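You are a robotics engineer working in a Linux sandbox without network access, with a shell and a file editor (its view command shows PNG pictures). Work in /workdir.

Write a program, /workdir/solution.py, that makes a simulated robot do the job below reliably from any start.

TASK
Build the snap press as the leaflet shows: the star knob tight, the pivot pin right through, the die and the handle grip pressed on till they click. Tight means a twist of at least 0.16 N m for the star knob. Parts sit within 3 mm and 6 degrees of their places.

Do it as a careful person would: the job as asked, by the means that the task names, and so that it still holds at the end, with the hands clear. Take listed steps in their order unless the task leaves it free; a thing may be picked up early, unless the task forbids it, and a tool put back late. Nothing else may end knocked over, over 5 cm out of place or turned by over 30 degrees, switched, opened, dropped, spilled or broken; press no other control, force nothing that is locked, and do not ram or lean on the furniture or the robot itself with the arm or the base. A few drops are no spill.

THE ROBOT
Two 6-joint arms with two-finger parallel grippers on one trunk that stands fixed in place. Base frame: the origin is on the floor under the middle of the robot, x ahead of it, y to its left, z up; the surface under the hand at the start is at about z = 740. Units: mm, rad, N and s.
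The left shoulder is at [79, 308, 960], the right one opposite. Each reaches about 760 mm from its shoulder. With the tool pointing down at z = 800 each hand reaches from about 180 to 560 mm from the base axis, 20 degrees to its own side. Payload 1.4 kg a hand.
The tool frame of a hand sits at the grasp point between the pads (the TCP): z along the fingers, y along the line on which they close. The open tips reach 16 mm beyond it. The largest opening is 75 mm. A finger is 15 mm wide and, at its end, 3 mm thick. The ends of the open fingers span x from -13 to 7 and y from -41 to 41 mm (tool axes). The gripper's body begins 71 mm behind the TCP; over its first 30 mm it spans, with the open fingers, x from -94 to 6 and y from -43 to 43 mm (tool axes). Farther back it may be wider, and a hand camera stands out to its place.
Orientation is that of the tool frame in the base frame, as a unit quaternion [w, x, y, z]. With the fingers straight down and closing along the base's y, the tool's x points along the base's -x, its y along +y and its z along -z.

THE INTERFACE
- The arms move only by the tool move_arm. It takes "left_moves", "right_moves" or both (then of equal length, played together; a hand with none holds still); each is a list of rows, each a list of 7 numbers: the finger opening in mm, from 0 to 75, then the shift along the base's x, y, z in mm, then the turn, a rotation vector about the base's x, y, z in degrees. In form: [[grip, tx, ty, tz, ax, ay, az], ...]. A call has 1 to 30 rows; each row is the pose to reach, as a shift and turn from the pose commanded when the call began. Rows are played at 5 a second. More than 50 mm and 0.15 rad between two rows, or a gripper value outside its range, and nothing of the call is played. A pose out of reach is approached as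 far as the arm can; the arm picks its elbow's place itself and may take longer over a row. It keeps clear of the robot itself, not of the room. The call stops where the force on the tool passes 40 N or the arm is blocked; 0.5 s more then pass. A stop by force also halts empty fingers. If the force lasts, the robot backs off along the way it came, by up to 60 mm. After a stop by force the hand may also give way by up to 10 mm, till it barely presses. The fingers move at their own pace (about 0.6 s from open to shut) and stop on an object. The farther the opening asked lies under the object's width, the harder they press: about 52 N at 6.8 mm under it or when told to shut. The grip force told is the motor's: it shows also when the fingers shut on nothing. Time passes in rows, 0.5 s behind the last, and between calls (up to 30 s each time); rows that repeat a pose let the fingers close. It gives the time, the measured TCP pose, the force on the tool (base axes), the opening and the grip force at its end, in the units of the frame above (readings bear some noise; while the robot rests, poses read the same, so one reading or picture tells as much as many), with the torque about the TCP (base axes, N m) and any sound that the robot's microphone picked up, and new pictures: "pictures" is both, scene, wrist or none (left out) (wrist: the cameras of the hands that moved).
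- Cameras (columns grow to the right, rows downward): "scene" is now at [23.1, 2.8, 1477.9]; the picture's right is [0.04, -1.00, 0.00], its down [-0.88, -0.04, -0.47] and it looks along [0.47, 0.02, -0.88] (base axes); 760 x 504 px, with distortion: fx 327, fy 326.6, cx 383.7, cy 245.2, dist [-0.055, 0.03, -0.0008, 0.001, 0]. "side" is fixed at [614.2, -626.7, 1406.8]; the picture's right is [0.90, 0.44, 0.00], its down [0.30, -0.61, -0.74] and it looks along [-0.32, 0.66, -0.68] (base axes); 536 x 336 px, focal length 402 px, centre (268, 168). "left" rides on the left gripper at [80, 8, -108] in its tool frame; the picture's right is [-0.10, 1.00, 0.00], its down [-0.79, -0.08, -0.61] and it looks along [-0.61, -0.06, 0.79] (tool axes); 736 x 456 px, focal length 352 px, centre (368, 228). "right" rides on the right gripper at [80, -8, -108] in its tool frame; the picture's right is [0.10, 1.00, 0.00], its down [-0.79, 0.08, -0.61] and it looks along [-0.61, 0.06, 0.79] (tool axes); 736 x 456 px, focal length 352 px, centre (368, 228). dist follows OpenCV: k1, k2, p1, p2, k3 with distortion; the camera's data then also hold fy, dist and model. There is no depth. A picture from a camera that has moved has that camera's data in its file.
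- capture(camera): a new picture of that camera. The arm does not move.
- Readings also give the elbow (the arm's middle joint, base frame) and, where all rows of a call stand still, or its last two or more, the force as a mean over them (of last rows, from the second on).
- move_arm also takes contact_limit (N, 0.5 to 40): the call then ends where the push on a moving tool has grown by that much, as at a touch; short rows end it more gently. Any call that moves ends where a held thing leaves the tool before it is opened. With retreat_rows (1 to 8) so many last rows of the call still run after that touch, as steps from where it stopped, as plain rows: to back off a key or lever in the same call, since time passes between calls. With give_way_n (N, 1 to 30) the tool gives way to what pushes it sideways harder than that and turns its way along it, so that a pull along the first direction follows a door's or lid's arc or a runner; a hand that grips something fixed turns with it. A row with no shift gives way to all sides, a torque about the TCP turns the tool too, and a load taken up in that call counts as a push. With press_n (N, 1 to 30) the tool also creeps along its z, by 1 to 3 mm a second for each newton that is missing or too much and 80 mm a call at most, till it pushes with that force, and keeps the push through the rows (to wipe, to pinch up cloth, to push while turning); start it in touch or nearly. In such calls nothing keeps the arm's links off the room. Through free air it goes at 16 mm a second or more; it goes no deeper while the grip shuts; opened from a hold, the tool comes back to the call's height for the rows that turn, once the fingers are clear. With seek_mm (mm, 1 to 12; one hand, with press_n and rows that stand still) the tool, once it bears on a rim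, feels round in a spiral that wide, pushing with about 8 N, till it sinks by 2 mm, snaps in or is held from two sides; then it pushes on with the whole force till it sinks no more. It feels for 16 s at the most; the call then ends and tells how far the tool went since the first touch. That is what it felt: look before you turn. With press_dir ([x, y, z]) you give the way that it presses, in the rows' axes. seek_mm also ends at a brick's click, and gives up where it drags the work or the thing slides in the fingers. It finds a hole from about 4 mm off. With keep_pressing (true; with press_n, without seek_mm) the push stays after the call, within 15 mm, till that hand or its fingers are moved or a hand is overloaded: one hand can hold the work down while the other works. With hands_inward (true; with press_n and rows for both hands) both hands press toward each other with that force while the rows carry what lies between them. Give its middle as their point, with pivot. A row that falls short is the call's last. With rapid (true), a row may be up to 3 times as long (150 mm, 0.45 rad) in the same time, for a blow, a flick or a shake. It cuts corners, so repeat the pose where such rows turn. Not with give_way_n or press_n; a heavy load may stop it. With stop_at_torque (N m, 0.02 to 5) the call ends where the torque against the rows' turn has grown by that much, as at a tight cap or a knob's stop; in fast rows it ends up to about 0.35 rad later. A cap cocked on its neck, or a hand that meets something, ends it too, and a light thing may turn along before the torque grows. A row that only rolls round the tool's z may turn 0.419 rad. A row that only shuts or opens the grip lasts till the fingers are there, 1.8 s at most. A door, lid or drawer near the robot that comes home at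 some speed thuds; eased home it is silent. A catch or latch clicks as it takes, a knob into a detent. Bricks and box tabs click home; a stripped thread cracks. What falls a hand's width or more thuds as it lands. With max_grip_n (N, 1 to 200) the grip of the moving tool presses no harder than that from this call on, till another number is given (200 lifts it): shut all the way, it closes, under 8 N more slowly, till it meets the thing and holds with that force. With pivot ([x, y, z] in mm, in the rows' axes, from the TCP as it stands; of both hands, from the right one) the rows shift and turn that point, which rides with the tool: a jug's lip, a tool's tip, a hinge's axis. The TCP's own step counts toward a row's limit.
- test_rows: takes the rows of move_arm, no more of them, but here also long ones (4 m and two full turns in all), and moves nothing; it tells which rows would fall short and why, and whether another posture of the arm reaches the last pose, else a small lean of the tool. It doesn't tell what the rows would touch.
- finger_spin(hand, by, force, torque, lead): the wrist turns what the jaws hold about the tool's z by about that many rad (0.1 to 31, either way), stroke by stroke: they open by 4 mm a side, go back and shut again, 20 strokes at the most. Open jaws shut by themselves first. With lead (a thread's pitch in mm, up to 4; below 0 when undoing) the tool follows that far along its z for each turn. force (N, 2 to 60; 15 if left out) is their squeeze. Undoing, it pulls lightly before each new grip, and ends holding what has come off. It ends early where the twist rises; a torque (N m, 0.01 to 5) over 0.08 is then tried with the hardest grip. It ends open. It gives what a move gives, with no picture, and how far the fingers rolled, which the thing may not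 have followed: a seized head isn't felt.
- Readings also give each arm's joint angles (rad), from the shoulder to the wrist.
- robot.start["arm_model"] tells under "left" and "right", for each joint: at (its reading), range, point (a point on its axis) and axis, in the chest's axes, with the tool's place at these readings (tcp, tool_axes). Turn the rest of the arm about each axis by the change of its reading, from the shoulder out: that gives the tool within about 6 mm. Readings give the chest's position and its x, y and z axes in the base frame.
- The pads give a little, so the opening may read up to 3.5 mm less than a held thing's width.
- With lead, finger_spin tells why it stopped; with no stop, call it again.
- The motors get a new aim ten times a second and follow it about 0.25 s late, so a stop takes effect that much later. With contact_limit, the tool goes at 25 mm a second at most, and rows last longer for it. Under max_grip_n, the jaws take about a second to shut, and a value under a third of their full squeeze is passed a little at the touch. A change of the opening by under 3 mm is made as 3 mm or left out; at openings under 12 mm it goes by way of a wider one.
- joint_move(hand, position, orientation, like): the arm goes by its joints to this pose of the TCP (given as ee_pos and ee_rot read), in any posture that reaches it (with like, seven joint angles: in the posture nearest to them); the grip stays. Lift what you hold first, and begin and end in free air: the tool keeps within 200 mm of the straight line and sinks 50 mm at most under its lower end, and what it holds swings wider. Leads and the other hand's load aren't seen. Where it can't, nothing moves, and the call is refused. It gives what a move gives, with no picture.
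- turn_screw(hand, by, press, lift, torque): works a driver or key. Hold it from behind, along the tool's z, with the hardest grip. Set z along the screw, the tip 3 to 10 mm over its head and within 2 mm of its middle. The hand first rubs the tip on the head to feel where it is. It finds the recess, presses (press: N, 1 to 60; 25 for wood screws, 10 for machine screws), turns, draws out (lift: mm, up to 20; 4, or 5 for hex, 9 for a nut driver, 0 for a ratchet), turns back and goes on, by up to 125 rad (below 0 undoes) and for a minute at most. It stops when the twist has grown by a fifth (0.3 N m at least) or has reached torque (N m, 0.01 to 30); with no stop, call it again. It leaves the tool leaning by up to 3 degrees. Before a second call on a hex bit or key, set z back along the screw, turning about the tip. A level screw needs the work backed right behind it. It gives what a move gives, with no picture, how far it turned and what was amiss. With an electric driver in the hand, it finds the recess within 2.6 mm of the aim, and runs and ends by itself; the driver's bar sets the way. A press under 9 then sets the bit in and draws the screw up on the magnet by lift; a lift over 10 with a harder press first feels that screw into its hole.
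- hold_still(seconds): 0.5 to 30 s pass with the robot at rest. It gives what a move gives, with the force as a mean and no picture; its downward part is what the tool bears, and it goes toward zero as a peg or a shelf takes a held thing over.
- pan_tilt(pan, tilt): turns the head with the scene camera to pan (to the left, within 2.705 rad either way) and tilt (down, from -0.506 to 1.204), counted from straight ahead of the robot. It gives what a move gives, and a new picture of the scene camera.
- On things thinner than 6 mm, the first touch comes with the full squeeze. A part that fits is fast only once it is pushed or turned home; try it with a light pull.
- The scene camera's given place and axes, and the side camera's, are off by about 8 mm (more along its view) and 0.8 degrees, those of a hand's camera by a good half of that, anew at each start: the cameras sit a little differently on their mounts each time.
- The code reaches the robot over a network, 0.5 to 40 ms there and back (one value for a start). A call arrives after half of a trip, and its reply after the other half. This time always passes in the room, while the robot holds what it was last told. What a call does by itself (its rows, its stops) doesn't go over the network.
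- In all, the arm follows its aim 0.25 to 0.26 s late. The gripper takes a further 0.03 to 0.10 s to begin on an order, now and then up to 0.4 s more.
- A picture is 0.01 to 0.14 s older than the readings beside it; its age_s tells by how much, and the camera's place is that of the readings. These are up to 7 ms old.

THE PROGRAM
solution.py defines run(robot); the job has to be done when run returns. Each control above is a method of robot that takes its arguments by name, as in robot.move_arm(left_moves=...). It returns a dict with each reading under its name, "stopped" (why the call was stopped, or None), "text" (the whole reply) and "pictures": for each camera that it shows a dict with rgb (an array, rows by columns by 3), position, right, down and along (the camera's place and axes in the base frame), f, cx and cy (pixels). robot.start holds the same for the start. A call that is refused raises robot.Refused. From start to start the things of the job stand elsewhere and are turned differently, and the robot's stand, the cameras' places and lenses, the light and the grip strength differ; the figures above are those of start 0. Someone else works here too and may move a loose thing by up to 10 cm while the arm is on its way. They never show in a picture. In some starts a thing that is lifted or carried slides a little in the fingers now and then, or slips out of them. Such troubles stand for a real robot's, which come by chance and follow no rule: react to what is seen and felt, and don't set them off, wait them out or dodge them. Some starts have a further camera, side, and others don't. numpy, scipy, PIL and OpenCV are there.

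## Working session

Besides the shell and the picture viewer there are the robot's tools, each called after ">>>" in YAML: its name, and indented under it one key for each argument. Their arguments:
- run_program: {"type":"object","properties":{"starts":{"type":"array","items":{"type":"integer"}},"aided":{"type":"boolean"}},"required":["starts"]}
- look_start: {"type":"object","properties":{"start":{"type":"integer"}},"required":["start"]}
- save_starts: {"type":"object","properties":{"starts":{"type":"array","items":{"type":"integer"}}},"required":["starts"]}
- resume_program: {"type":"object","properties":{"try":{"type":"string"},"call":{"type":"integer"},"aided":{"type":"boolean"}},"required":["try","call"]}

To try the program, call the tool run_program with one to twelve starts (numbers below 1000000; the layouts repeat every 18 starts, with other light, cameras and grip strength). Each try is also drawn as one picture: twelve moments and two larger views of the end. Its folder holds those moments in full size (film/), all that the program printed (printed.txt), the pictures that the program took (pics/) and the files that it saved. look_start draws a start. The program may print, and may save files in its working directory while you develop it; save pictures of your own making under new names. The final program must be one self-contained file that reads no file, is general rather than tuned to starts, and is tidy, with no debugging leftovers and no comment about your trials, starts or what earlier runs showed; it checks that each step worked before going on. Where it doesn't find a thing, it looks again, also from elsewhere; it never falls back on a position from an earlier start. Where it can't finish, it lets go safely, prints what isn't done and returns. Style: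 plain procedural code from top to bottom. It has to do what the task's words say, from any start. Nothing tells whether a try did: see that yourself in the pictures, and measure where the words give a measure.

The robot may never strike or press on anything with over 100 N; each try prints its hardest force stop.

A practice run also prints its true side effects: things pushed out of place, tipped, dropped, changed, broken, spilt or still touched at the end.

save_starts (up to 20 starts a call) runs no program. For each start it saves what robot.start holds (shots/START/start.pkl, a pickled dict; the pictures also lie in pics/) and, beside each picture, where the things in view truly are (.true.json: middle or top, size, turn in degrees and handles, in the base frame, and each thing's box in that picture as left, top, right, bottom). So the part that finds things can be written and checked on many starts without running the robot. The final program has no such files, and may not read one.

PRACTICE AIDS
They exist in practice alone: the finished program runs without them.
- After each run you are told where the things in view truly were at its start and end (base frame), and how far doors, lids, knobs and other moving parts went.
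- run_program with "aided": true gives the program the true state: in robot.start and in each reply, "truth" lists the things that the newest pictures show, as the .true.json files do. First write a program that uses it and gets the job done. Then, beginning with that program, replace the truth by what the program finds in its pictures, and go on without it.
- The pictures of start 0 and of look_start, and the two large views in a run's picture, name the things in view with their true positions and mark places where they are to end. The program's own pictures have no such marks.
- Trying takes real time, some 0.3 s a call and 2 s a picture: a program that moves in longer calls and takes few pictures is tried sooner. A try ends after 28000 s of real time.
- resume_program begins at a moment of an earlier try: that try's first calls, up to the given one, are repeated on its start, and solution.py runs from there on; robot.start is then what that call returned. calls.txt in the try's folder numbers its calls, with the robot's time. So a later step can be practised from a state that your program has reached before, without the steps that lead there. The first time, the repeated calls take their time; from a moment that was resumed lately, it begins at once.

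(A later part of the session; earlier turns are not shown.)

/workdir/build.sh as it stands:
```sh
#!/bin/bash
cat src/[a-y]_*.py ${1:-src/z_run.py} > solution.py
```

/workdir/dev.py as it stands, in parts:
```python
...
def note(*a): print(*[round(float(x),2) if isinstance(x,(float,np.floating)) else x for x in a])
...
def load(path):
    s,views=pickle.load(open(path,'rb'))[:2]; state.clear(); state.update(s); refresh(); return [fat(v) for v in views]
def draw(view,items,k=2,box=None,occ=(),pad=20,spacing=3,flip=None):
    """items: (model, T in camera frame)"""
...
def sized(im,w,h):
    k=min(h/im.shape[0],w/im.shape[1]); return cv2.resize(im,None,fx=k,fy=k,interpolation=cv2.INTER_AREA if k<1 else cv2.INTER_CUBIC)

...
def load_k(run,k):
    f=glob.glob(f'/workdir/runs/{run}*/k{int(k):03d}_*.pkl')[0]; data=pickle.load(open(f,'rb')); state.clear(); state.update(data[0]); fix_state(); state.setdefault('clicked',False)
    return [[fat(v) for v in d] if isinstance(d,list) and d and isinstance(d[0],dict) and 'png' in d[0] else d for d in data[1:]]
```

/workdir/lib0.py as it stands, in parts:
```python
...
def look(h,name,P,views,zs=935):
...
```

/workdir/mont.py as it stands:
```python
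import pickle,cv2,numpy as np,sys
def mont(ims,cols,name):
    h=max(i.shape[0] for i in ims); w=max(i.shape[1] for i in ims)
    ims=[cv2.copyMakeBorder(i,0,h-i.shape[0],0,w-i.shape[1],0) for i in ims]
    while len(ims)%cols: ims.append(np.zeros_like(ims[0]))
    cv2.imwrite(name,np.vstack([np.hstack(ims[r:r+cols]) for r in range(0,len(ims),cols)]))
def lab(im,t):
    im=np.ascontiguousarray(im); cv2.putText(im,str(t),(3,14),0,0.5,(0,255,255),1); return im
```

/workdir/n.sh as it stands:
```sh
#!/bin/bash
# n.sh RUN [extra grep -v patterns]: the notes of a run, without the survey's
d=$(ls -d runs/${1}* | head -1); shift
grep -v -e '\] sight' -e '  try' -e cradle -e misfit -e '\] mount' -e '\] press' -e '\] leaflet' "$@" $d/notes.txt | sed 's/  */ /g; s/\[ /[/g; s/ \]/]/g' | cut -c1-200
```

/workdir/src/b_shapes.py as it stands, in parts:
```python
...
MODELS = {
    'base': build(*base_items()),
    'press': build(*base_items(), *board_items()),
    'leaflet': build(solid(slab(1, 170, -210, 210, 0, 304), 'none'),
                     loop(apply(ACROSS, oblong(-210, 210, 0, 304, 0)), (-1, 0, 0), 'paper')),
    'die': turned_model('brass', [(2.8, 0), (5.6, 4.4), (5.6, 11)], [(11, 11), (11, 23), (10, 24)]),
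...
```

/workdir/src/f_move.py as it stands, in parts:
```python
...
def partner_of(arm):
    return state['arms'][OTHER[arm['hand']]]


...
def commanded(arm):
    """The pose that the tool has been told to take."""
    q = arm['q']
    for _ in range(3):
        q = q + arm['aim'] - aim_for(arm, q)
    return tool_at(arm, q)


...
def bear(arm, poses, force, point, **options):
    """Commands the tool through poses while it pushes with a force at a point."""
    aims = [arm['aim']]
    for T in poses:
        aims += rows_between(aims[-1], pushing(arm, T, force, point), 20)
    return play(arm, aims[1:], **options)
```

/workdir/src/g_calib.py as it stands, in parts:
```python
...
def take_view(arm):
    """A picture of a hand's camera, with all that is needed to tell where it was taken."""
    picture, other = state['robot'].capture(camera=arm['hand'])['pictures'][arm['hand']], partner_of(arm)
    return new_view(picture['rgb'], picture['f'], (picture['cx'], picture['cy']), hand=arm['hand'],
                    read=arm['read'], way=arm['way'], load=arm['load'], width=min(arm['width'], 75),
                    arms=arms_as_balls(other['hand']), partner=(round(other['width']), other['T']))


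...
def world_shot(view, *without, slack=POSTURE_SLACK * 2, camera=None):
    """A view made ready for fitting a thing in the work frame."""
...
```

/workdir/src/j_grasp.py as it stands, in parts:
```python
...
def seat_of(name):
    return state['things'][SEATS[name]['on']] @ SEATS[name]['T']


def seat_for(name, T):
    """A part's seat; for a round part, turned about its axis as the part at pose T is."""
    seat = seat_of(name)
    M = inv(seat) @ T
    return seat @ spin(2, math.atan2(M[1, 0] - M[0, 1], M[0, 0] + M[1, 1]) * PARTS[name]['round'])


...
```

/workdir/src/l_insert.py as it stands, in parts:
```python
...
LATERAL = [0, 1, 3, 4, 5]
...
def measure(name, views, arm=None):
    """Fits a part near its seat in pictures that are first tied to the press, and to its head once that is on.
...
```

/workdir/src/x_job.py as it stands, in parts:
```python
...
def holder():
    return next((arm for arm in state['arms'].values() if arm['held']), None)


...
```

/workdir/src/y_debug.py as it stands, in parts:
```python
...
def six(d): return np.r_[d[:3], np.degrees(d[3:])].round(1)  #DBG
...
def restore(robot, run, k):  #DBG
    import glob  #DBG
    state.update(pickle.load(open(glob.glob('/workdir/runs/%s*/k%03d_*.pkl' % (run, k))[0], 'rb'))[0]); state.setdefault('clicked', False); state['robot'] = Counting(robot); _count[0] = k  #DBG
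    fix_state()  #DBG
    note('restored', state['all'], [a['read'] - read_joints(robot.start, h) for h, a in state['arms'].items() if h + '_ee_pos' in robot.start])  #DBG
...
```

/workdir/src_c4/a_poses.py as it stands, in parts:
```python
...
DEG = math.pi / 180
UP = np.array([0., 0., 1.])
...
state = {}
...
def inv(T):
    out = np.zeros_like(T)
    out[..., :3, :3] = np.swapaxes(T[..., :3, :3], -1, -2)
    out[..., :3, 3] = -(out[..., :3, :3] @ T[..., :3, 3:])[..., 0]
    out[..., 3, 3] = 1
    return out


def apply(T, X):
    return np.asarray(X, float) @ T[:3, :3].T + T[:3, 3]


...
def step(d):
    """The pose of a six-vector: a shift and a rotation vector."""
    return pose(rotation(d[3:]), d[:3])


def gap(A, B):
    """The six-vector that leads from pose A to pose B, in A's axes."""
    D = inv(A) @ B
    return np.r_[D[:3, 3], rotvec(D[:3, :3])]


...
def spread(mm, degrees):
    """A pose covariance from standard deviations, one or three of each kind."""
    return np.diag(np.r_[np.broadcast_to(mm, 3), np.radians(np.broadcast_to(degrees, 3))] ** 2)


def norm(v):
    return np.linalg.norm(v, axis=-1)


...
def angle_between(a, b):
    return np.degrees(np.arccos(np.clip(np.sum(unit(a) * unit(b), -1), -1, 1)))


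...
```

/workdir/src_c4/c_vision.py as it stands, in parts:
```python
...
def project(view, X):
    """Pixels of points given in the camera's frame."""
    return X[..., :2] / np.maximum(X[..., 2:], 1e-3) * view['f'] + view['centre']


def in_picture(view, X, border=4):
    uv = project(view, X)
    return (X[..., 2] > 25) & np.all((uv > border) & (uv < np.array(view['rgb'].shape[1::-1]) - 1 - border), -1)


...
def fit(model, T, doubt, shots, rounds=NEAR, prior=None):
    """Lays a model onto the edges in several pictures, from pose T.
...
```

>>> resume_program:
  try: "026_start22"
  call: 825

```text
start 22: the program crashed; ended at 1148 s after 139 calls; force stops 0; side effects: press grip is still touched; picture: runs/028_start22/film.png
truly, at the start (base frame, mm): press head middle [572.0, -143.0, 792.0], turned -99.0 degrees; return spring middle [303.0, 2.0, 759.0], turned -112.0 degrees; press ram middle [519.0, 298.0, 794.0], turned -19.0 degrees; press lever middle [430.0, -237.0, 769.0], turned 71.0 degrees; pivot pin middle [350.0, -280.0, 767.0], turned -90.0 degrees; lower die middle [362.0, 314.0, 761.0], turned -107.0 degrees; star knob middle [381.0, -223.0, 760.0], turned -46.0 degrees; handle grip middle [435.0, 220.0, 766.0], turned 177.0 degrees; snap press work board middle [435.0, 0.0, 759.0], turned -90.0 degrees; snap press base middle [485.0, 3.0, 814.0], turned -90.0 degrees
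truly, at the end (base frame, mm): press head middle [485.0, -11.0, 877.0], turned -90.0 degrees; return spring middle [485.0, 40.0, 874.0], turned -70.0 degrees; press ram middle [485.0, 39.0, 850.0], turned -48.0 degrees; press lever middle [488.0, 54.0, 907.0], turned 87.0 degrees; pivot pin middle [481.0, 1.0, 906.0], turned -90.0 degrees; lower die middle [485.0, 40.0, 779.0], turned -147.0 degrees; handle grip middle [487.0, 201.0, 902.0], turned -180.0 degrees; snap press base middle [485.0, 3.0, 814.0], turned -90.0 degrees; snap press work board middle [435.0, 0.0, 759.0], turned -90.0 degrees; snap press leaflet middle [760.0, -74.0, 873.0], turned -87.0 degrees; folded orange pouch middle [460.0, 565.0, 749.0], turned -96.0 degrees; coiled strap middle [360.0, 581.0, 749.0], turned 90.0 degrees; folded green pouch middle [560.0, 600.0, 749.0], turned -86.0 degrees
truly, parts that move: pink mailer right inner wall turns from 90 (shut) to 0 (open) degrees: 0 at the start, 0 to 0 on the way, 0 at the end
Traceback (most recent call last):
  File "solution.py", line 2285, in run
    fit_part(name)
    ~~~~~~~~^^^^^^
  File "solution.py", line 2223, in fit_part
    insert(arm)
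    ~~~~~~^^^^^
  File "solution.py", line 2020, in insert
    raise Setback('the %s does not go in' % name)
<run_path>.Setback: the grip does not go in
```

```bash
cd /workdir; ./n.sh 028 -e anchor | cut -c1-150 | sed -n '1,60p'
```

```text
[685 1] restored 825 [array([-0., -0., -0., -0., -0., 0.]), array([0., -0., -0., -0., -0., -0.])]
[685 2] plan grip left direct score 0.43 start 0.66 goal 1.0 sure 0.66 w 23.0 lean 30.34 best [1. 0.08] [1. 1.]
[688 2] last look grip k094@829 0.5 88 [-0.59 -0.13 0.84]
[693 2] at grasp [0.1 0.2 1.1 0.2 -0. 0.2] [-0.2 1.6 1.2] 21.7
[694 2] hold grip k095@836 w 21.7 score 0.78 114 [3.3 0.3 -2.3 -0.1 2.2 -0.6] F [0.5 -0.5 -2.6]
[695 2] hold grip k096@838 w 21.7 score 0.67 114 [3.6 0.2 -2.6 -0.1 2.6 -0.5] F [1. -0.2 -0.8]
[697 3] watch [-64.88 -153.79 -29.84] own [-126.61 79.52 63.13] 840
[700 3] hold grip k097@845 w 21.6 score 0.66 111 [3.7 0.3 -2.9 -0.3 2. -0.2] F [-0.6 0. 0.9]
[700 4] measure grip k098@846 0.61 [113, 79] [0.68 0.54] by [1.7 -0.2 -2.8 0. 0.5 0.3] seat [-4.1 -0.9 63.1 -0.3 -1.6 -0.]
[705 4] hold grip k099@852 w 21.6 score 0.67 111 [3.6 0.2 -2.8 -0.3 2.1 -0.1] F [0.7 -0.5 -1.3]
[705 4] measure grip k100@853 0.63 [113, 72] [0.68 0.58] by [-0. -0. 0.2 -0. 0. 0.] seat [-0.4 -0.4 66.7 -0.1 0.2 0.]
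[707 4] hold grip k101@856 w 21.6 score 0.67 111 [3.6 0.2 -2.8 -0.3 2.1 -0.1] F [0. 0.4 -2.3]
[707 4] measure grip k102@857 0.63 [111, 70] [0.68 0.59] by [-0.2 -0.4 -0.1 -0.1 0.1 0.1] seat [0.8 0.1 52.8 0.1 -0.4 0.]
[707 4] feed [-0.8 0.3 52.8 0.2 0.4 0.] trails 4.11 f -2.4 F [-1.17 -1.98 0.39] w 21.6 19
[708 4] feed [-1.2 -0.5 51.4 0.1 0.4 0.1] trails 4.11 f -1.97 F [-0.3 0.29 -0.19] w 21.6 19
[709 4] feed [-0.1 0.8 49.4 0. 0.1 -0.3] trails 1.69 f -0.8 F [-0.23 0.37 0.61] w 21.6 19
[710 4] feed [0.7 1.3 45.8 -0.1 -0.1 -0.5] trails 1.69 f -1.24 F [-0.77 -0.13 0.31] w 21.6 19
[711 4] feed [-0.2 -0.4 43.2 -0.2 0. -0.1] trails 1.69 f -1.27 F [-0.51 -0.51 0.8] w 21.6 19
[712 4] feed [0.3 0.3 41.4 0.1 -0.1 -0.] trails 1.69 f -0.99 F [-1.69 0.07 0.53] w 21.6 19
[713 4] feed [-0.9 1.1 40.7 0.2 0.3 -0.] trails 1.69 f -0.27 F [-1.02 0.02 0.62] w 21.6 19
[714 4] feed [-1.7 1.4 40.5 0.3 0.8 -0.2] trails 1.69 f 0.64 F [-0.64 -0.22 2.61] w 21.5 19
[715 4] feed [-1.3 1.3 39.8 0.4 0.6 0.1] trails 1.69 f 2.35 F [0.48 -1.12 3.47] w 21.5 19
[716 4] feed [-1.2 1.4 38.8 0.3 0.5 0.1] trails 1.69 f 3.95 F [-2.1 0.04 7.34] w 21.5 19
[717 4] feed [-0.9 1.6 38.4 0.3 0.5 -0.] trails 1.69 f 5.8 F [-1.22 0.33 7.53] w 21.5 19
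[719 4] eased [-1.2 1. 39.9 0.1 0.6 -0.1] [-0.17 -0.48 -0.11]
[719 4] hold grip k103@870 w 21.5 score 0.68 110 [3.7 0.2 -2.8 -0.4 2.1 -0.] F [-0.1 -0.1 -0.5]
[719 4] measure grip k104@871 0.68 [113, 70] [0.7 0.69] by [0. 0.2 -0. 0. 0.2 -0.] seat [0.6 -0.7 40.6 0.5 -1.3 -0.]
[725 5] hold grip k105@878 w 21.5 score 0.68 111 [3.6 0.2 -2.8 -0.4 2.2 0.] F [-0.9 0.5 -1.2]
[725 5] measure grip k106@879 0.66 [114, 70] [0.7 0.62] by [0.5 -0.4 0.3 -0.2 -0.1 -0.] seat [-0.5 0.5 53.8 0. 0.4 0.]
[725 5] feed [0.2 -0.7 53.8 -0.2 -0.4 -0.] trails 3.36 f -2.4 F [0.18 -1.5 0.47] w 21.5 19
[726 5] feed [0.2 0.2 53.2 -0.1 -0.3 0.] trails 3.36 f -1.63 F [-0.83 -0.09 1.22] w 21.5 19
[727 5] feed [-0.7 1.7 50.9 -0.1 0. -0.1] trails 1.47 f -0.8 F [-3.71 0.1 1.9] w 21.5 19
[728 5] feed [-0.1 -0.5 47.7 -0.1 0.1 -0.1] trails 0.77 f -0.8 F [-0.68 -0.99 0.5] w 21.5 19
[729 5] feed [0.1 0.4 45.2 0.2 -0. 0.2] trails 0.77 f -0.79 F [-2.11 -0.03 0.15] w 21.5 19
[730 5] feed [-0.2 0.4 42.9 0.1 -0.1 0.2] trails 0.77 f -0.69 F [-0.32 -0.39 0.6] w 21.5 19
[731 5] feed [-1. 0.8 41.5 0.1 0.5 0.1] trails 0.77 f -0.25 F [0.85 -0.03 1.58] w 21.5 19
[732 5] feed [-1.1 0.9 41.3 0.1 0.6 -0.3] trails 0.77 f 0.67 F [3.41 -0.74 0.4] w 21.5 19
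[733 5] feed [-2. 1.8 41.1 0.2 0.8 -0.4] trails 0.77 f 1.56 F [1.22 0.68 3.48] w 21.5 19
[734 5] feed [-1.6 2. 41. 0.2 0.8 -0.4] trails 0.77 f 2.52 F [-0.98 -0.35 4.62] w 21.5 19
[735 5] feed [-1.9 1.9 40.9 0.2 0.8 -0.4] trails 0.77 f 2.48 F [0.1 -1.21 3.38] w 21.5 18
[736 5] feed [-1.5 1.7 40.9 0.2 0.9 -0.5] trails 0.77 f 2.49 F [-0.35 -0.6 3.5] w 21.5 17
[737 5] feed [-0.8 1.9 40.8 0.1 0.9 -0.5] trails 0.77 f 2.47 F [-1.1 -1.09 3.51] w 21.5 16
[738 5] feed [-1.7 2. 41. 0.1 1. -0.4] trails 0.77 f 2.53 F [1.08 -1.1 3.06] w 21.5 15
[739 5] feed [-2.2 2.1 41.1 0.1 1. -0.4] trails 0.77 f 2.56 F [1.31 -0.31 2.96] w 21.5 14
[740 5] feed [-2.8 2.3 41. 0. 0.7 -0.6] trails 0.77 f 2.53 F [3.66 -1.35 1.19] w 21.5 13
[741 5] feed [-2.7 2.4 40.8 0.1 0.6 -0.6] trails 0.77 f 2.46 F [0.25 0.67 2.6] w 21.5 12
[742 5] feed [-2.6 2.3 40.8 0.1 0.7 -0.7] trails 0.77 f 2.45 F [-1.45 0.16 2.34] w 21.5 11
[743 5] feed [-0. 1.5 40.6 0.1 0.7 -0.5] trails 0.77 f 2.37 F [-3.16 -1.96 2.55] w 21.5 10
[744 5] feed [0.2 0.7 40.4 0.2 0.7 -0.1] trails 0.77 f 2.3 F [-0.87 -1.69 3.9] w 21.5 9
[745 5] feed [0.8 0.8 39.9 0.1 0.6 -0.1] trails 0.77 f 4.09 F [0.18 0.25 4.4] w 21.5 9
[747 5] eased [3.7 0.1 41.5 -0.2 0. -0.4] [1.05 -0.39 -0.13]
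[747 5] hold grip k107@902 w 21.5 score 0.68 109 [3.6 0.2 -2.8 -0.4 2.2 0.] F [-1.1 -0.1 0.2]
[747 5] measure grip k108@903 0.63 [115, 73] [0.7 0.54] by [-0.4 0.4 -0.5 0.1 0.2 -0.1] seat [-2. -1.8 41.2 0. 0.2 -0.]
[750 5] hold grip k109@907 w 21.5 score 0.68 111 [3.7 0.2 -2.9 -0.4 2.2 0.] F [-0.3 0.3 0.8]
[750 5] measure grip k110@908 0.64 [114, 70] [0.7 0.58] by [0.3 -0.3 0.3 -0.1 -0.1 0.1] seat [-0.6 -0.8 53.4 -0.1 0.5 0.]
[750 5] feed [0.9 0.4 53.4 -0.1 -0.4 -0.] trails 3.17 f -2.4 F [0.67 0.54 0.29] w 21.5 19
[751 5] feed [-1.5 -2.4 52.6 0.1 0.3 0.7] trails 3.17 f -1.72 F [-0.97 -0.48 0.11] w 21.5 19
[752 5] feed [-0.6 -2.7 49.8 -0.2 0. 0.7] trails 0.6 f -0.8 F [-1.29 -0.88 1.21] w 21.5 19
[753 5] feed [-0. -0.6 47.5 0. -0.1 -0.] trails 0.76 f -0.8 F [-2.68 -0.88 1.04] w 21.5 19
[754 6] feed [-0.4 0. 45.1 -0. -0. -0.1] trails 0.76 f -0.74 F [-2.03 -0.33 0.53] w 21.5 19
```

```bash
cd /workdir; cat vm.py | head -30; python3 vm.py 028 102,104,108 grip >/dev/null
```

```text
"""vm.py RUN k,k name [-z]: re-runs measure on kept views and draws all outlines"""
from dev import *
import dev, sys
d=sorted(glob.glob('runs/'+sys.argv[1]+'*'))[0]; ims=[]; name=sys.argv[3]
dev.keep=lambda *a:''
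for k in sys.argv[2].split(','):
    data=pickle.load(open(glob.glob(f'{d}/k{int(k):03d}_*.pkl')[0],'rb')); state.clear(); state.update(data[0]); refresh()
    views=[fat(v) for v in data[1]]
    arm=state['arms'][views[0]['hand']]; found=measure(name,views,arm if arm['held'] and arm['held']['name']==name else None); print(k,'head',six(gap(seat_of('head'),state['things']['head'])),'middle',middle_of(name,found['T']))
    for e in found['each']:
        p=e['shot']; v=p['view']; look=p['look']
        items=[(MODELS[name],look@found['T'])]+[(MODELS[n.replace('press','base')],look@state['things'][n]) for n in ('head','press','lever') if n!=name]+p['others'][-2:]
        c=project(v,apply(look,middle_of(name,found['T']))); r=130
        im=draw(v,items,k=2,box=(max(c[0]-r,0),max(c[1]-r,0),c[0]+r,c[1]+r)) if '-z' in sys.argv else draw(v,items,k=1)
        ims.append(lab(im,f'{k} {v["hand"]}'))
mont(ims,3 if '-z' in sys.argv else 2,'v/a.png')
--
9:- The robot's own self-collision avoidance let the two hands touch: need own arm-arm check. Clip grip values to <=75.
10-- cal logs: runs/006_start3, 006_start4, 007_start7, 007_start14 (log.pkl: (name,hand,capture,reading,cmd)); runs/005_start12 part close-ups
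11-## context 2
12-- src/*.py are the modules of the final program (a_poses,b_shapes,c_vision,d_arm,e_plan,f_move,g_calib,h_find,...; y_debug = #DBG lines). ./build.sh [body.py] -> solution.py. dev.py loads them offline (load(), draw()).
--
21:- knob: pitch 1.25, 6.3 turns; 10 N grip slips at ~0.25 reading; firm grip: 0.04 Nm/deg, no strip up to 1.0 Nm (press starts turning there). Target reading base+0.38.
```

View /workdir/v/a.png

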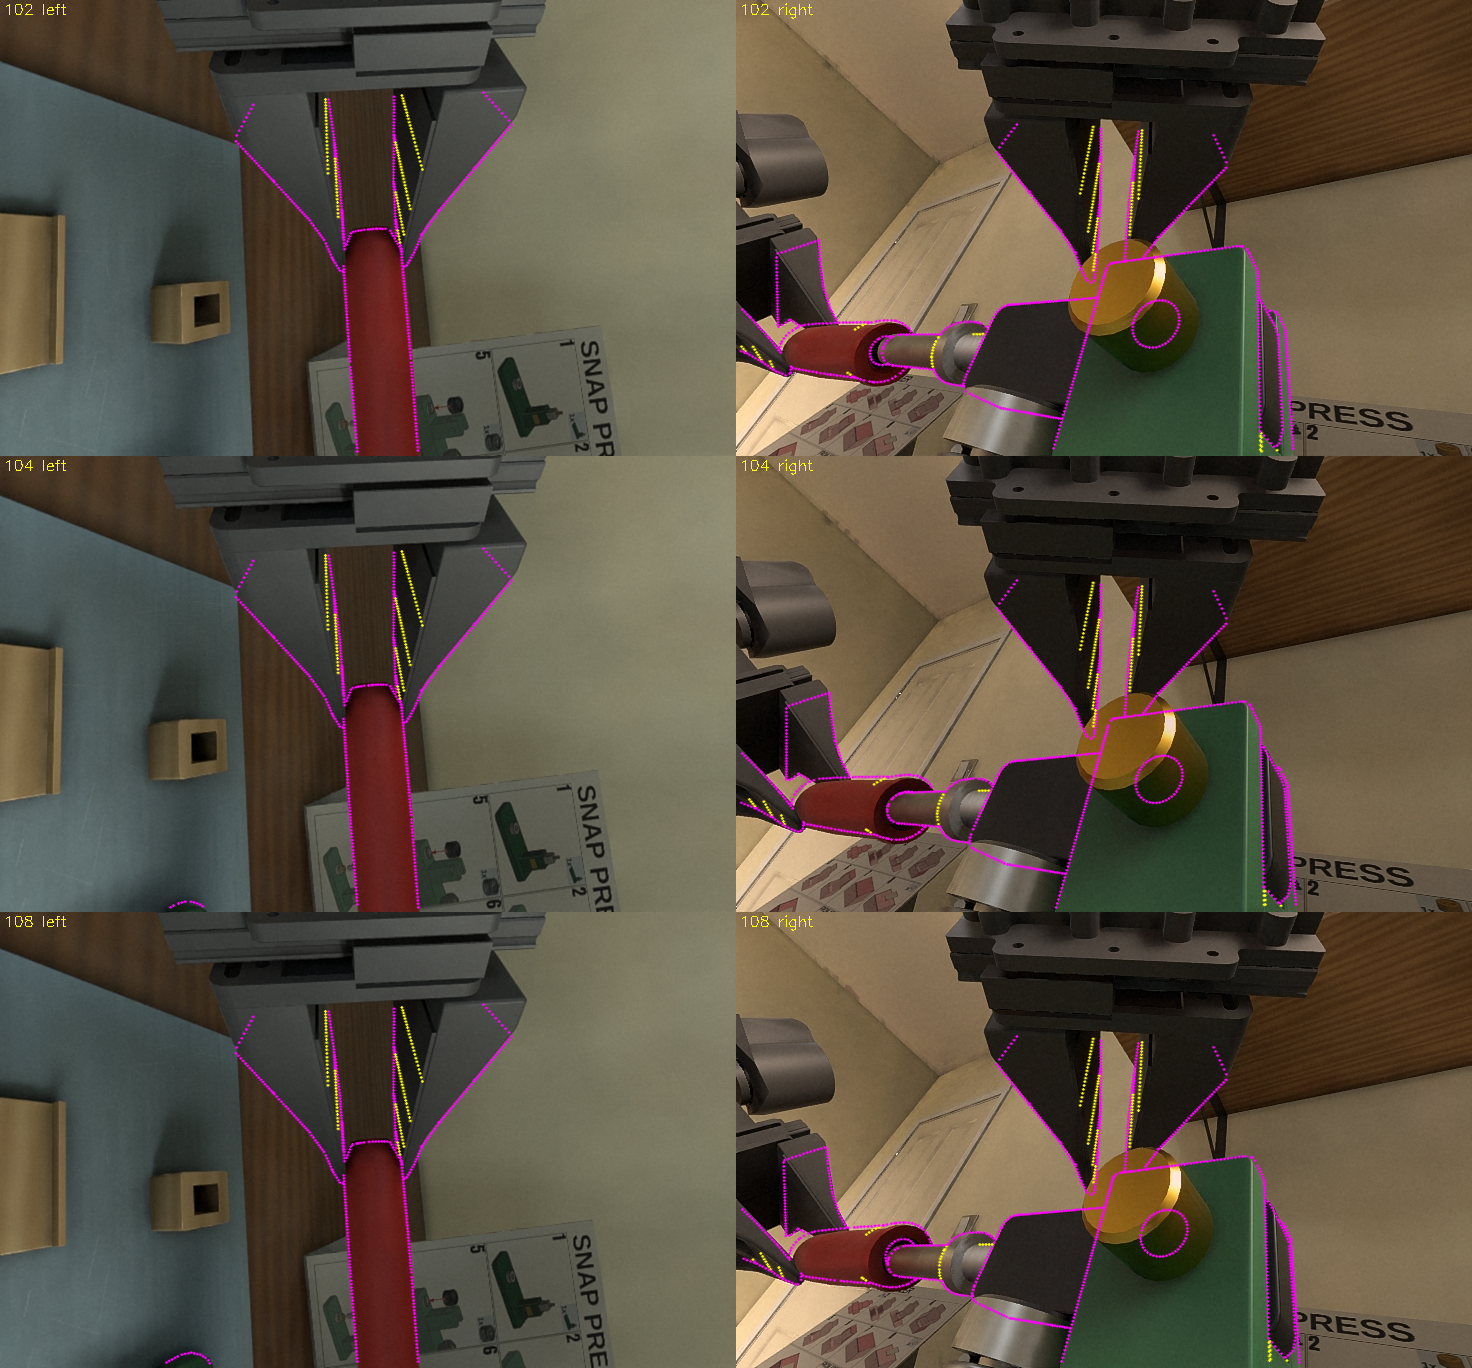

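```bash
cd /workdir; python3 - <<'E'
from dev import *
import dev
dev.keep=lambda *a:''; dev.note=lambda *a:None
ims=[]
for k in (102,104,108):
    views=load_k('028',k)[0]; v=views[1]
    p=world_shot(v,'grip'); c=project(v,apply(p['look']@state['things']['lever'],[0,105,0]))
    im=draw(v,[],k=6,box=(c[0]-50,c[1]-35,c[0]+50,c[1]+35)); im=(255*(im/255.)**.6).astype(np.uint8); ims.append(im)
mont(ims,3,'v/a.png')
E
ls v | head -40 | tr '\n' ' '; python3 -c "
import json
for t in json.load(open('/workdir/shots/4/pics/000_scene.true.json'))['things']:
    if 'grip' in t['name'] or 'lever' in t['name']: print(t)"
```

```text
a.png b.png bdata.pkl fing.pkl hdata.pkl kin.pkl l0.png l1.png l2.png m0.png m1.png m2.png o1.txt o2.txt {'name': 'press lever', 'centre': [430.0, -237.0, 769.0], 'size': [24.0, 18.0, 134.0], 'yaw': 71.0, 'tilt': 90, 'foot_top_z': [757.0, 781.0], 'box': [489, 261, 560, 276]}
{'name': 'handle grip', 'centre': [435.0, 220.0, 766.0], 'size': [23.0, 23.0, 100.0], 'yaw': 177.0, 'tilt': 90, 'foot_top_z': [755.0, 778.0], 'box': [269, 230, 319, 248]}
```

View /workdir/v/a.png

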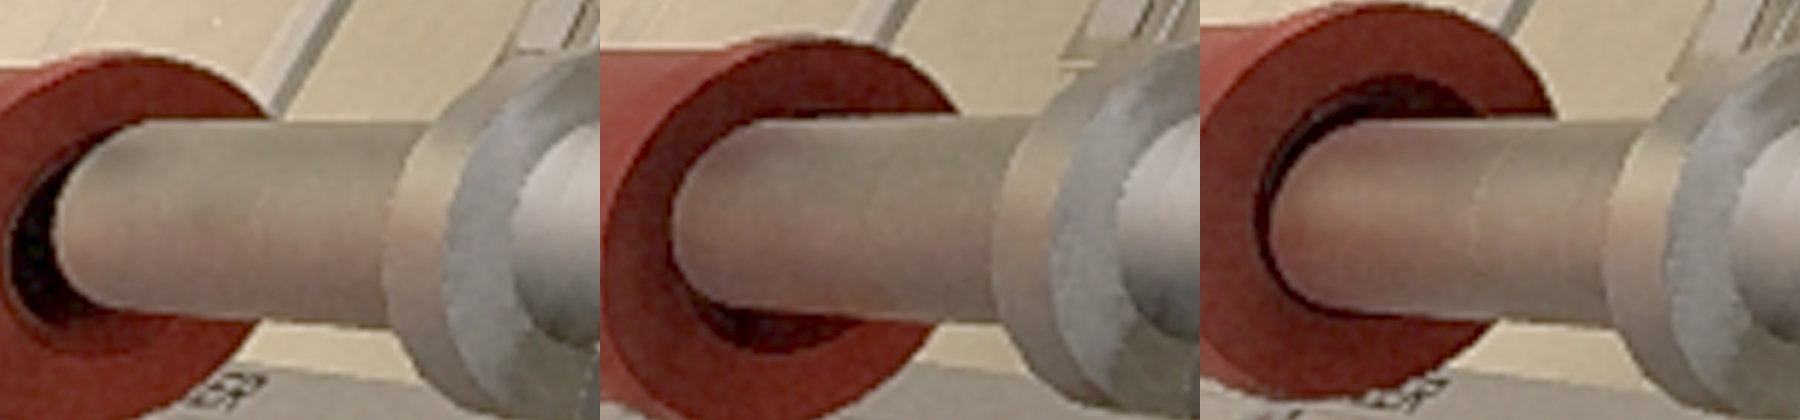

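```bash
cd /workdir; cat > body.py <<'E'

def run(robot):
    restore(robot, '028', 102)
    arm = holder(); other = partner_of(arm)
    seat, grasp = seat_for('grip', state['things']['grip']), inv(arm['held']['T'])
    note('seat axes', seat[:3, :3].T)
    miss = lambda: gap(seat, arm['T'] @ inv(grasp))
    order = gap(seat, commanded(arm) @ inv(grasp))
    def go(force=0):
        bear(arm, [seat @ step(order) @ grasp], -force * seat[:3, 2], apply(seat, UP * miss()[2]))
        note('  ', six(order), six(miss()), force, arm['force'] @ seat[:3, :3])
    def pic():
        v = take_view(other); cv2.imwrite('p%d.png' % state['calls'], v['rgb'][::-1, ::-1, ::-1])
    while miss()[2] > 44.5:
        order[LATERAL] -= .6 * miss()[LATERAL]; order[2] -= 1.5; go()
    pic()
    for f in (0, 1, 2, 3, 4, 5, 6):
        order[LATERAL] -= .4 * miss()[LATERAL]
        order[2] -= 1.5 * (f < 4); go(max(f - 2, 0)); pic()
    base = order.copy()
    for a in range(0, 720, 45):
        order[:2] = base[:2] + 5 * np.array([math.cos(a * DEG), math.sin(a * DEG)]); go(4)
        if a % 90 == 0 and a < 360: pic()
    pic()
E
./build.sh body.py
```

```text
(no output)
```

>>> resume_program:
  try: "028_start22"
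  call: 857

```text
start 22: the program ran to its end; ended at 1097 s after 42 calls; force stops 0; side effects: press grip is still touched; picture: runs/029_start22/film.png
truly, at the start (base frame, mm): press head middle [572.0, -143.0, 792.0], turned -99.0 degrees; return spring middle [303.0, 2.0, 759.0], turned -112.0 degrees; press ram middle [519.0, 298.0, 794.0], turned -19.0 degrees; press lever middle [430.0, -237.0, 769.0], turned 71.0 degrees; pivot pin middle [350.0, -280.0, 767.0], turned -90.0 degrees; lower die middle [362.0, 314.0, 761.0], turned -107.0 degrees; star knob middle [381.0, -223.0, 760.0], turned -46.0 degrees; handle grip middle [435.0, 220.0, 766.0], turned 177.0 degrees; snap press work board middle [435.0, 0.0, 759.0], turned -90.0 degrees; snap press base middle [485.0, 3.0, 814.0], turned -90.0 degrees
truly, at the end (base frame, mm): press head middle [485.0, -11.0, 877.0], turned -90.0 degrees; return spring middle [485.0, 40.0, 874.0], turned -70.0 degrees; press ram middle [485.0, 40.0, 850.0], turned -48.0 degrees; press lever middle [485.0, 54.0, 907.0], turned 92.0 degrees; pivot pin middle [481.0, 2.0, 906.0], turned -90.0 degrees; lower die middle [485.0, 40.0, 779.0], turned -147.0 degrees; star knob middle [485.0, -60.0, 875.0], turned -4.0 degrees; handle grip middle [489.0, 171.0, 906.0], turned 179.0 degrees; snap press base middle [485.0, 3.0, 814.0], turned -90.0 degrees; snap press work board middle [435.0, 0.0, 759.0], turned -90.0 degrees; snap press leaflet middle [760.0, -74.0, 873.0], turned -87.0 degrees; folded orange pouch middle [460.0, 565.0, 749.0], turned -96.0 degrees; coiled strap middle [360.0, 581.0, 749.0], turned 90.0 degrees; folded green pouch middle [560.0, 600.0, 749.0], turned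 -86.0 degrees
truly, parts that move: pink mailer right inner wall turns from 90 (shut) to 0 (open) degrees: 0 at the start, 0 to 0 on the way, 0 at the end
```

```bash
cd /workdir; ./n.sh 029 | cut -c1-150; python3 - <<'E'
import cv2,glob,numpy as np
from mont import mont,lab
ims=[]
for f in sorted(glob.glob('runs/029*/p7*.png')):
    im=cv2.imread(f)[305:385,105:215]; im=(255*(im/255.)**.6).astype(np.uint8)
    ims.append(lab(cv2.resize(im,None,fx=3,fy=3,interpolation=cv2.INTER_CUBIC),f[-7:-4]))
mont(ims,5,'v/a.png')
E
```

```text
[707 0] restored 857 [array([-0., -0., 0., 0., 0., -0.]), array([-0., -0., 0., 0., -0., 0.])]
[707 0] seat axes [[-0.86 0.02 0.51]
 [0.51 -0.02 0.86]
 [0.02 1. 0.01]]
[708 0] [2. 3.7 51.3 0.2 0. -0.6] [-0.5 -0.2 52.1 0.1 0.2 -0.] 0 [0.65 0.31 0.29]
[709 0] [2.3 3.8 49.8 0.1 -0.1 -0.6] [-0.4 0. 50.3 0. 0.1 -0.1] 0 [0.57 1.51 1.02]
[710 0] [2.5 3.8 48.3 0.1 -0.2 -0.5] [-0.2 0.1 48.3 -0.1 0. -0.2] 0 [-0.65 -0.55 1.1]
[711 1] [2.6 3.7 46.8 0.2 -0.2 -0.3] [0.2 0.1 47.5 0.1 0. -0.1] 0 [-1.44 -2.63 -0.12]
[712 1] [2.5 3.7 45.3 0.1 -0.2 -0.3] [0.5 -0.2 45.1 0.2 -0.1 0.1] 0 [-0.99 -0.11 0.22]
[713 1] [2.2 3.8 43.8 0. -0.2 -0.3] [0.3 0.1 44.1 0.1 0. 0.] 0 [-4.02 -0.19 1.67]
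[714 1] [2.1 3.8 42.3 -0. -0.2 -0.4] [-0.1 -0.1 42.6 -0. 0. -0.] 0 [-1.25 0.04 -0.08]
[715 1] [2.1 3.8 40.8 -0. -0.2 -0.3] [-0. -0.1 42. -0.1 0. -0.1] 0 [-1.25 0.04 0.12]
[716 1] [2.1 3.9 39.3 0. -0.2 -0.3] [-1.5 0.6 41.5 0.1 0.3 -0.] 0 [-0.9 -0.17 0.41]
[717 1] [2.7 3.6 37.8 -0. -0.3 -0.3] [-0.7 0.1 40.4 -0.1 0.3 -0.1] 1 [-0.37 -0.48 1.]
[718 1] [3. 3.6 37.8 0. -0.4 -0.3] [-0.3 0.1 40.1 -0.1 0.2 -0.1] 2 [-0.39 -0.94 1.79]
[719 1] [3.1 3.6 37.8 0.1 -0.5 -0.2] [0. 0.6 39.4 -0. 0.1 0.1] 3 [-1.32 -1.45 4.2]
[720 1] [3.1 3.3 37.8 0.1 -0.6 -0.3] [0.7 0.4 39.1 -0. -0. -0.] 4 [0.06 -2.51 5.26]
[721 1] [8.1 3.3 37.8 0.1 -0.6 -0.3] [3.3 -0.4 39.2 0. 0.1 0.1] 4 [-4.28 -0.99 5.06]
[722 1] [6.6 6.9 37.8 0.1 -0.6 -0.3] [3.2 -1.1 39.2 0.1 0.1 0.6] 4 [-1.12 -0.19 5.62]
[723 1] [3.1 8.3 37.8 0.1 -0.6 -0.3] [1.2 1.8 39.2 0. 0. 0.5] 4 [0.92 -2.19 4.35]
[724 1] [-0.4 6.9 37.8 0.1 -0.6 -0.3] [-1.3 1.6 39.3 -0. -0.1 0.5] 4 [1.8 -0.27 3.76]
[725 1] [-1.9 3.3 37.8 0.1 -0.6 -0.3] [-2.9 1.9 39.3 -0.1 -0. -0.2] 4 [0.83 1.23 3.91]
[726 1] [-0.4 -0.2 37.8 0.1 -0.6 -0.3] [-2.4 2.2 39.2 -0.2 -0.1 -0.9] 4 [0.3 0.49 4.7]
[727 1] [3.1 -1.7 37.8 0.1 -0.6 -0.3] [0. 0.2 38.9 -0.1 -0.2 -0.8] 4 [-1.05 0.94 4.74]
[728 1] [6.6 -0.2 37.8 0.1 -0.6 -0.3] [3.1 -1.2 38.5 -0.1 -0.2 -0.6] 4 [-2.64 -0.22 5.75]
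[729 1] [8.1 3.3 37.8 0.1 -0.6 -0.3] [4.8 -1.6 38.5 -0. -0.1 0.] 4 [-1.79 -1.3 5.01]
[730 1] [6.6 6.9 37.8 0.1 -0.6 -0.3] [4.4 -1.2 38.7 0. -0.1 0.7] 4 [-0.61 -1.99 3.78]
[731 1] [3.1 8.3 37.8 0.1 -0.6 -0.3] [1.5 2.4 38.9 -0. -0.1 0.4] 4 [1.05 -1.92 3.35]
[732 1] [-0.4 6.9 37.8 0.1 -0.6 -0.3] [-1.3 1.9 39.1 -0. -0.2 0.4] 4 [1.15 -1.75 3.45]
[733 1] [-1.9 3.3 37.8 0.1 -0.6 -0.3] [-3. 2.1 39.2 -0.1 -0.2 -0.2] 4 [0.27 0.52 3.]
[734 1] [-0.4 -0.2 37.8 0.1 -0.6 -0.3] [-2.2 2.2 39.1 -0.2 -0.1 -0.8] 4 [-3.72 0.89 6.08]
[735 1] [3.1 -1.7 37.8 0.1 -0.6 -0.3] [-0.2 0.6 38.8 -0.2 -0.1 -1.1] 4 [-1.08 1.31 4.24]
[736 1] [6.6 -0.2 37.8 0.1 -0.6 -0.3] [3.5 -1.2 38.5 -0.1 -0.1 -0.6] 4 [-1.51 -0.65 5.62]
```

View /workdir/v/a.png

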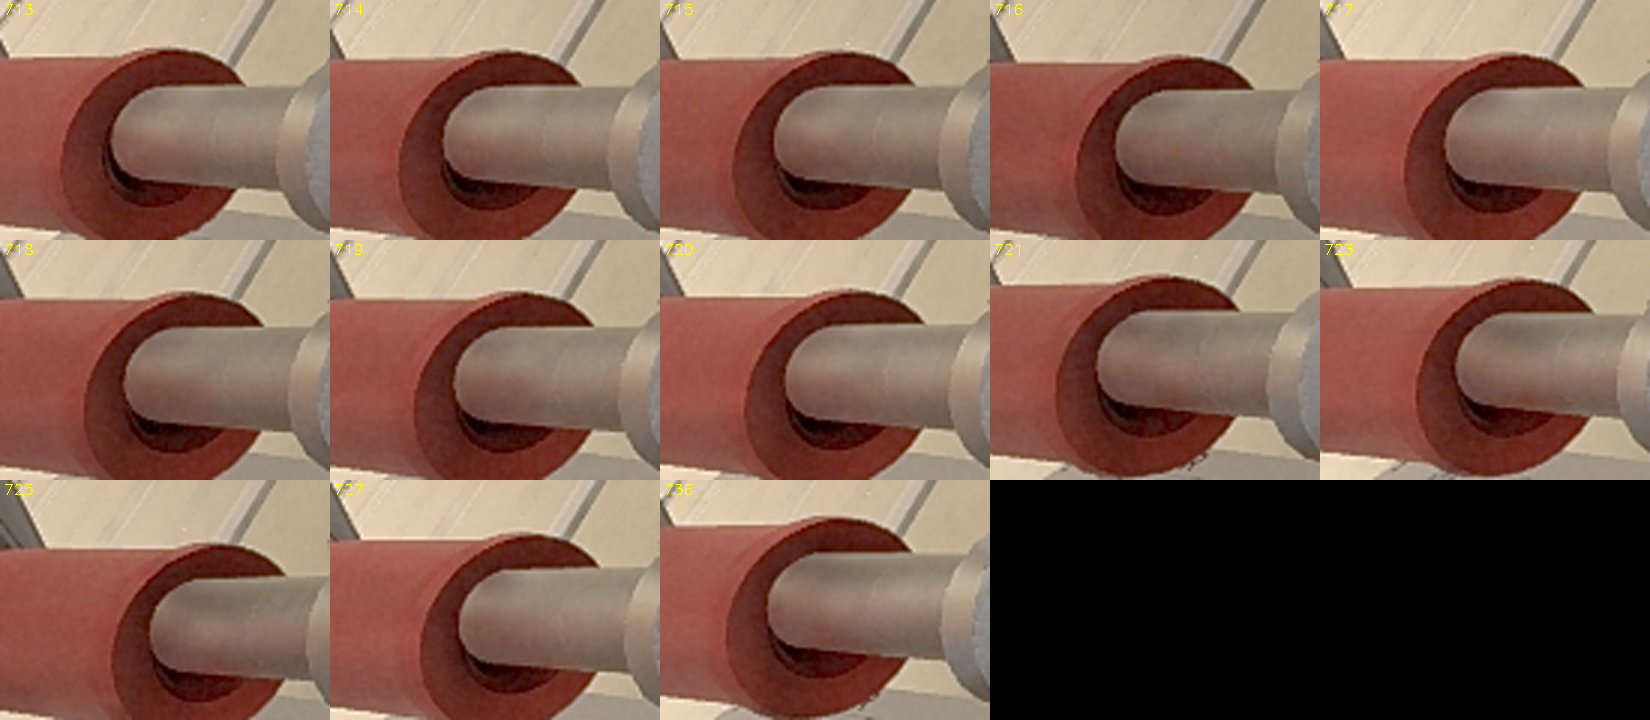

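```bash
cd /workdir; cat > vz.py <<'E'
"""vz.py RUN k,k name [r] [which views]: zoom round the part's origin, with outlines"""
from dev import *
import dev, sys
ims=[]; name=sys.argv[3]; r=int(sys.argv[4]) if len(sys.argv)>4 else 60; which=sys.argv[5] if len(sys.argv)>5 else '01'
dev.keep=lambda *a:''
for k in sys.argv[2].split(','):
    views=load_k(sys.argv[1],k)[0]
    arm=state['arms'][views[0]['hand']]; found=measure(name,views,arm if arm['held'] and arm['held']['name']==name else None); print(k,'head',six(gap(seat_of('head'),state['things']['head'])),'lever',six(gap(seat_of('lever'),state['things']['lever'])) if name=='grip' else '')
    for i,e in enumerate(found['each']):
        if str(i) not in which: continue
        p=e['shot']; v=dict(p['view']); look=p['look']; v['rgb']=(255*(v['rgb']/255.)**.7).astype(np.uint8)
        items=[(MODELS[name],look@found['T'])]+[(MODELS[n.replace('press','base')],look@state['things'][n]) for n in state['things'] if n not in (name,'leaflet')]+p['others'][-2:]
        c=project(v,apply(look,found['T'][:3,3])); c=np.clip(c,(r,r*.7),(736-r,456-r*.7))
        ims.append(lab(draw(v,items,k=300//r,box=(c[0]-r,c[1]-r*.7,c[0]+r,c[1]+r*.7),spacing=2.5),f'{k} {v["hand"]}'))
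mont(ims,3 if len(ims)!=4 else 2,'v/a.png')
E
python3 vz.py 028 100,102,104 grip 75 1
```

```text
   anchor left 0.0 0 [0. 0. 0. 0. 0. 0.]
   anchor right 0.0 0 [0. 0. 0. 0. 0. 0.]
   anchor left 0.0 0 [0. 0. 0. 0. 0. 0.]
   anchor right 0.62 128 [-1.8 -1.  -1.3 -0.1  0.1 -0. ]
measure grip  0.63 [113, 72] [0.68 0.58] by [-0.  -0.   0.3 -0.   0.1  0. ] seat [-0.3 -0.4 66.7 -0.1  0.2 -0. ]
100 head [-0.2 -0.  -0.1 -0.  -0.3 -0. ] lever [ 0.8 -0.2  0.1  0.2 -0.2 -1.2]
   anchor left 0.0 0 [0. 0. 0. 0. 0. 0.]
   anchor right 0.0 0 [0. 0. 0. 0. 0. 0.]
   anchor left 0.0 0 [0. 0. 0. 0. 0. 0.]
   anchor right 0.62 130 [-1.8 -1.  -1.3 -0.1  0.1 -0. ]
measure grip  0.64 [111, 69] [0.68 0.6 ] by [-0.2 -0.4 -0.1 -0.1  0.1  0.1] seat [ 0.8  0.1 52.9  0.  -0.5  0. ]
102 head [-0.2 -0.  -0.1 -0.  -0.3 -0. ] lever [ 0.7 -0.2 -0.   0.3 -0.3 -1.4]
   anchor left 0.27 7 [-1.  -0.9  0.  -0.1  0.1 -0. ]
   anchor right 0.0 0 [0. 0. 0. 0. 0. 0.]
   anchor left 0.0 0 [0. 0. 0. 0. 0. 0.]
   anchor right 0.47 131 [-1.7 -0.8 -1.2 -0.1  0.  -0. ]
measure grip  0.68 [113, 70] [0.7  0.69] by [ 0.   0.2 -0.   0.1  0.2 -0. ] seat [ 0.6 -0.7 40.6  0.6 -1.3 -0. ]
104 head [-0.2  0.  -0.1 -0.  -0.3  0. ] lever [ 0.7 -0.9  0.3 -0.  -0.1 -2. ]
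```

View /workdir/v/a.png

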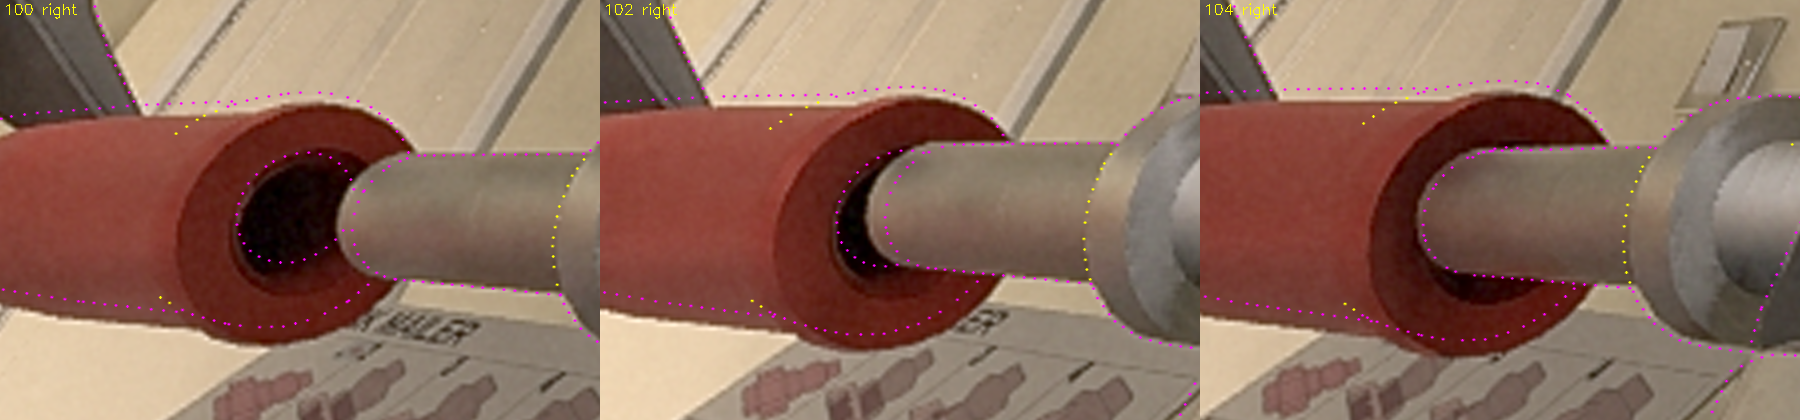

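```bash
cd /workdir; python3 - <<'E'
from dev import *
import dev
dev.keep=lambda *a:''; dev.note=lambda *a:None
c=[]
for run,ks in (('026',(69,73,75,77,79,80,92)),('025',(69,73,80,81))):
  for k in ks:
    try: views=load_k(run,k)[0]
    except Exception as e: continue
    for v in views:
        p=world_shot(v,'lever'); T=p['look']@state['things']['lever']
        f=fit(MODELS['lever'],state['things']['lever'],spread(3,2),[p]); T=f['each'][0]['T']
        X=apply(T,[0,118,0])
        if not in_picture(v,X,25): continue
        a=angle_between(X,T[:3,1]); u=project(v,X); r=14*v['f']/X[2]
        c.append((abs(a-80)+norm(X)/4,lab(sized(draw(v,[(MODELS['lever'],T)],k=6,box=(max(u[0]-r,0),max(u[1]-r,0),u[0]+r,u[1]+r),spacing=2),330,330),'%s %d a%.0f d%.0f'%(run,k,a,norm(X)))))
c.sort(key=lambda x:x[0]); mont([x[1] for x in c[:5]],5,'v/a.png')
E
```

```text
(no output)
```

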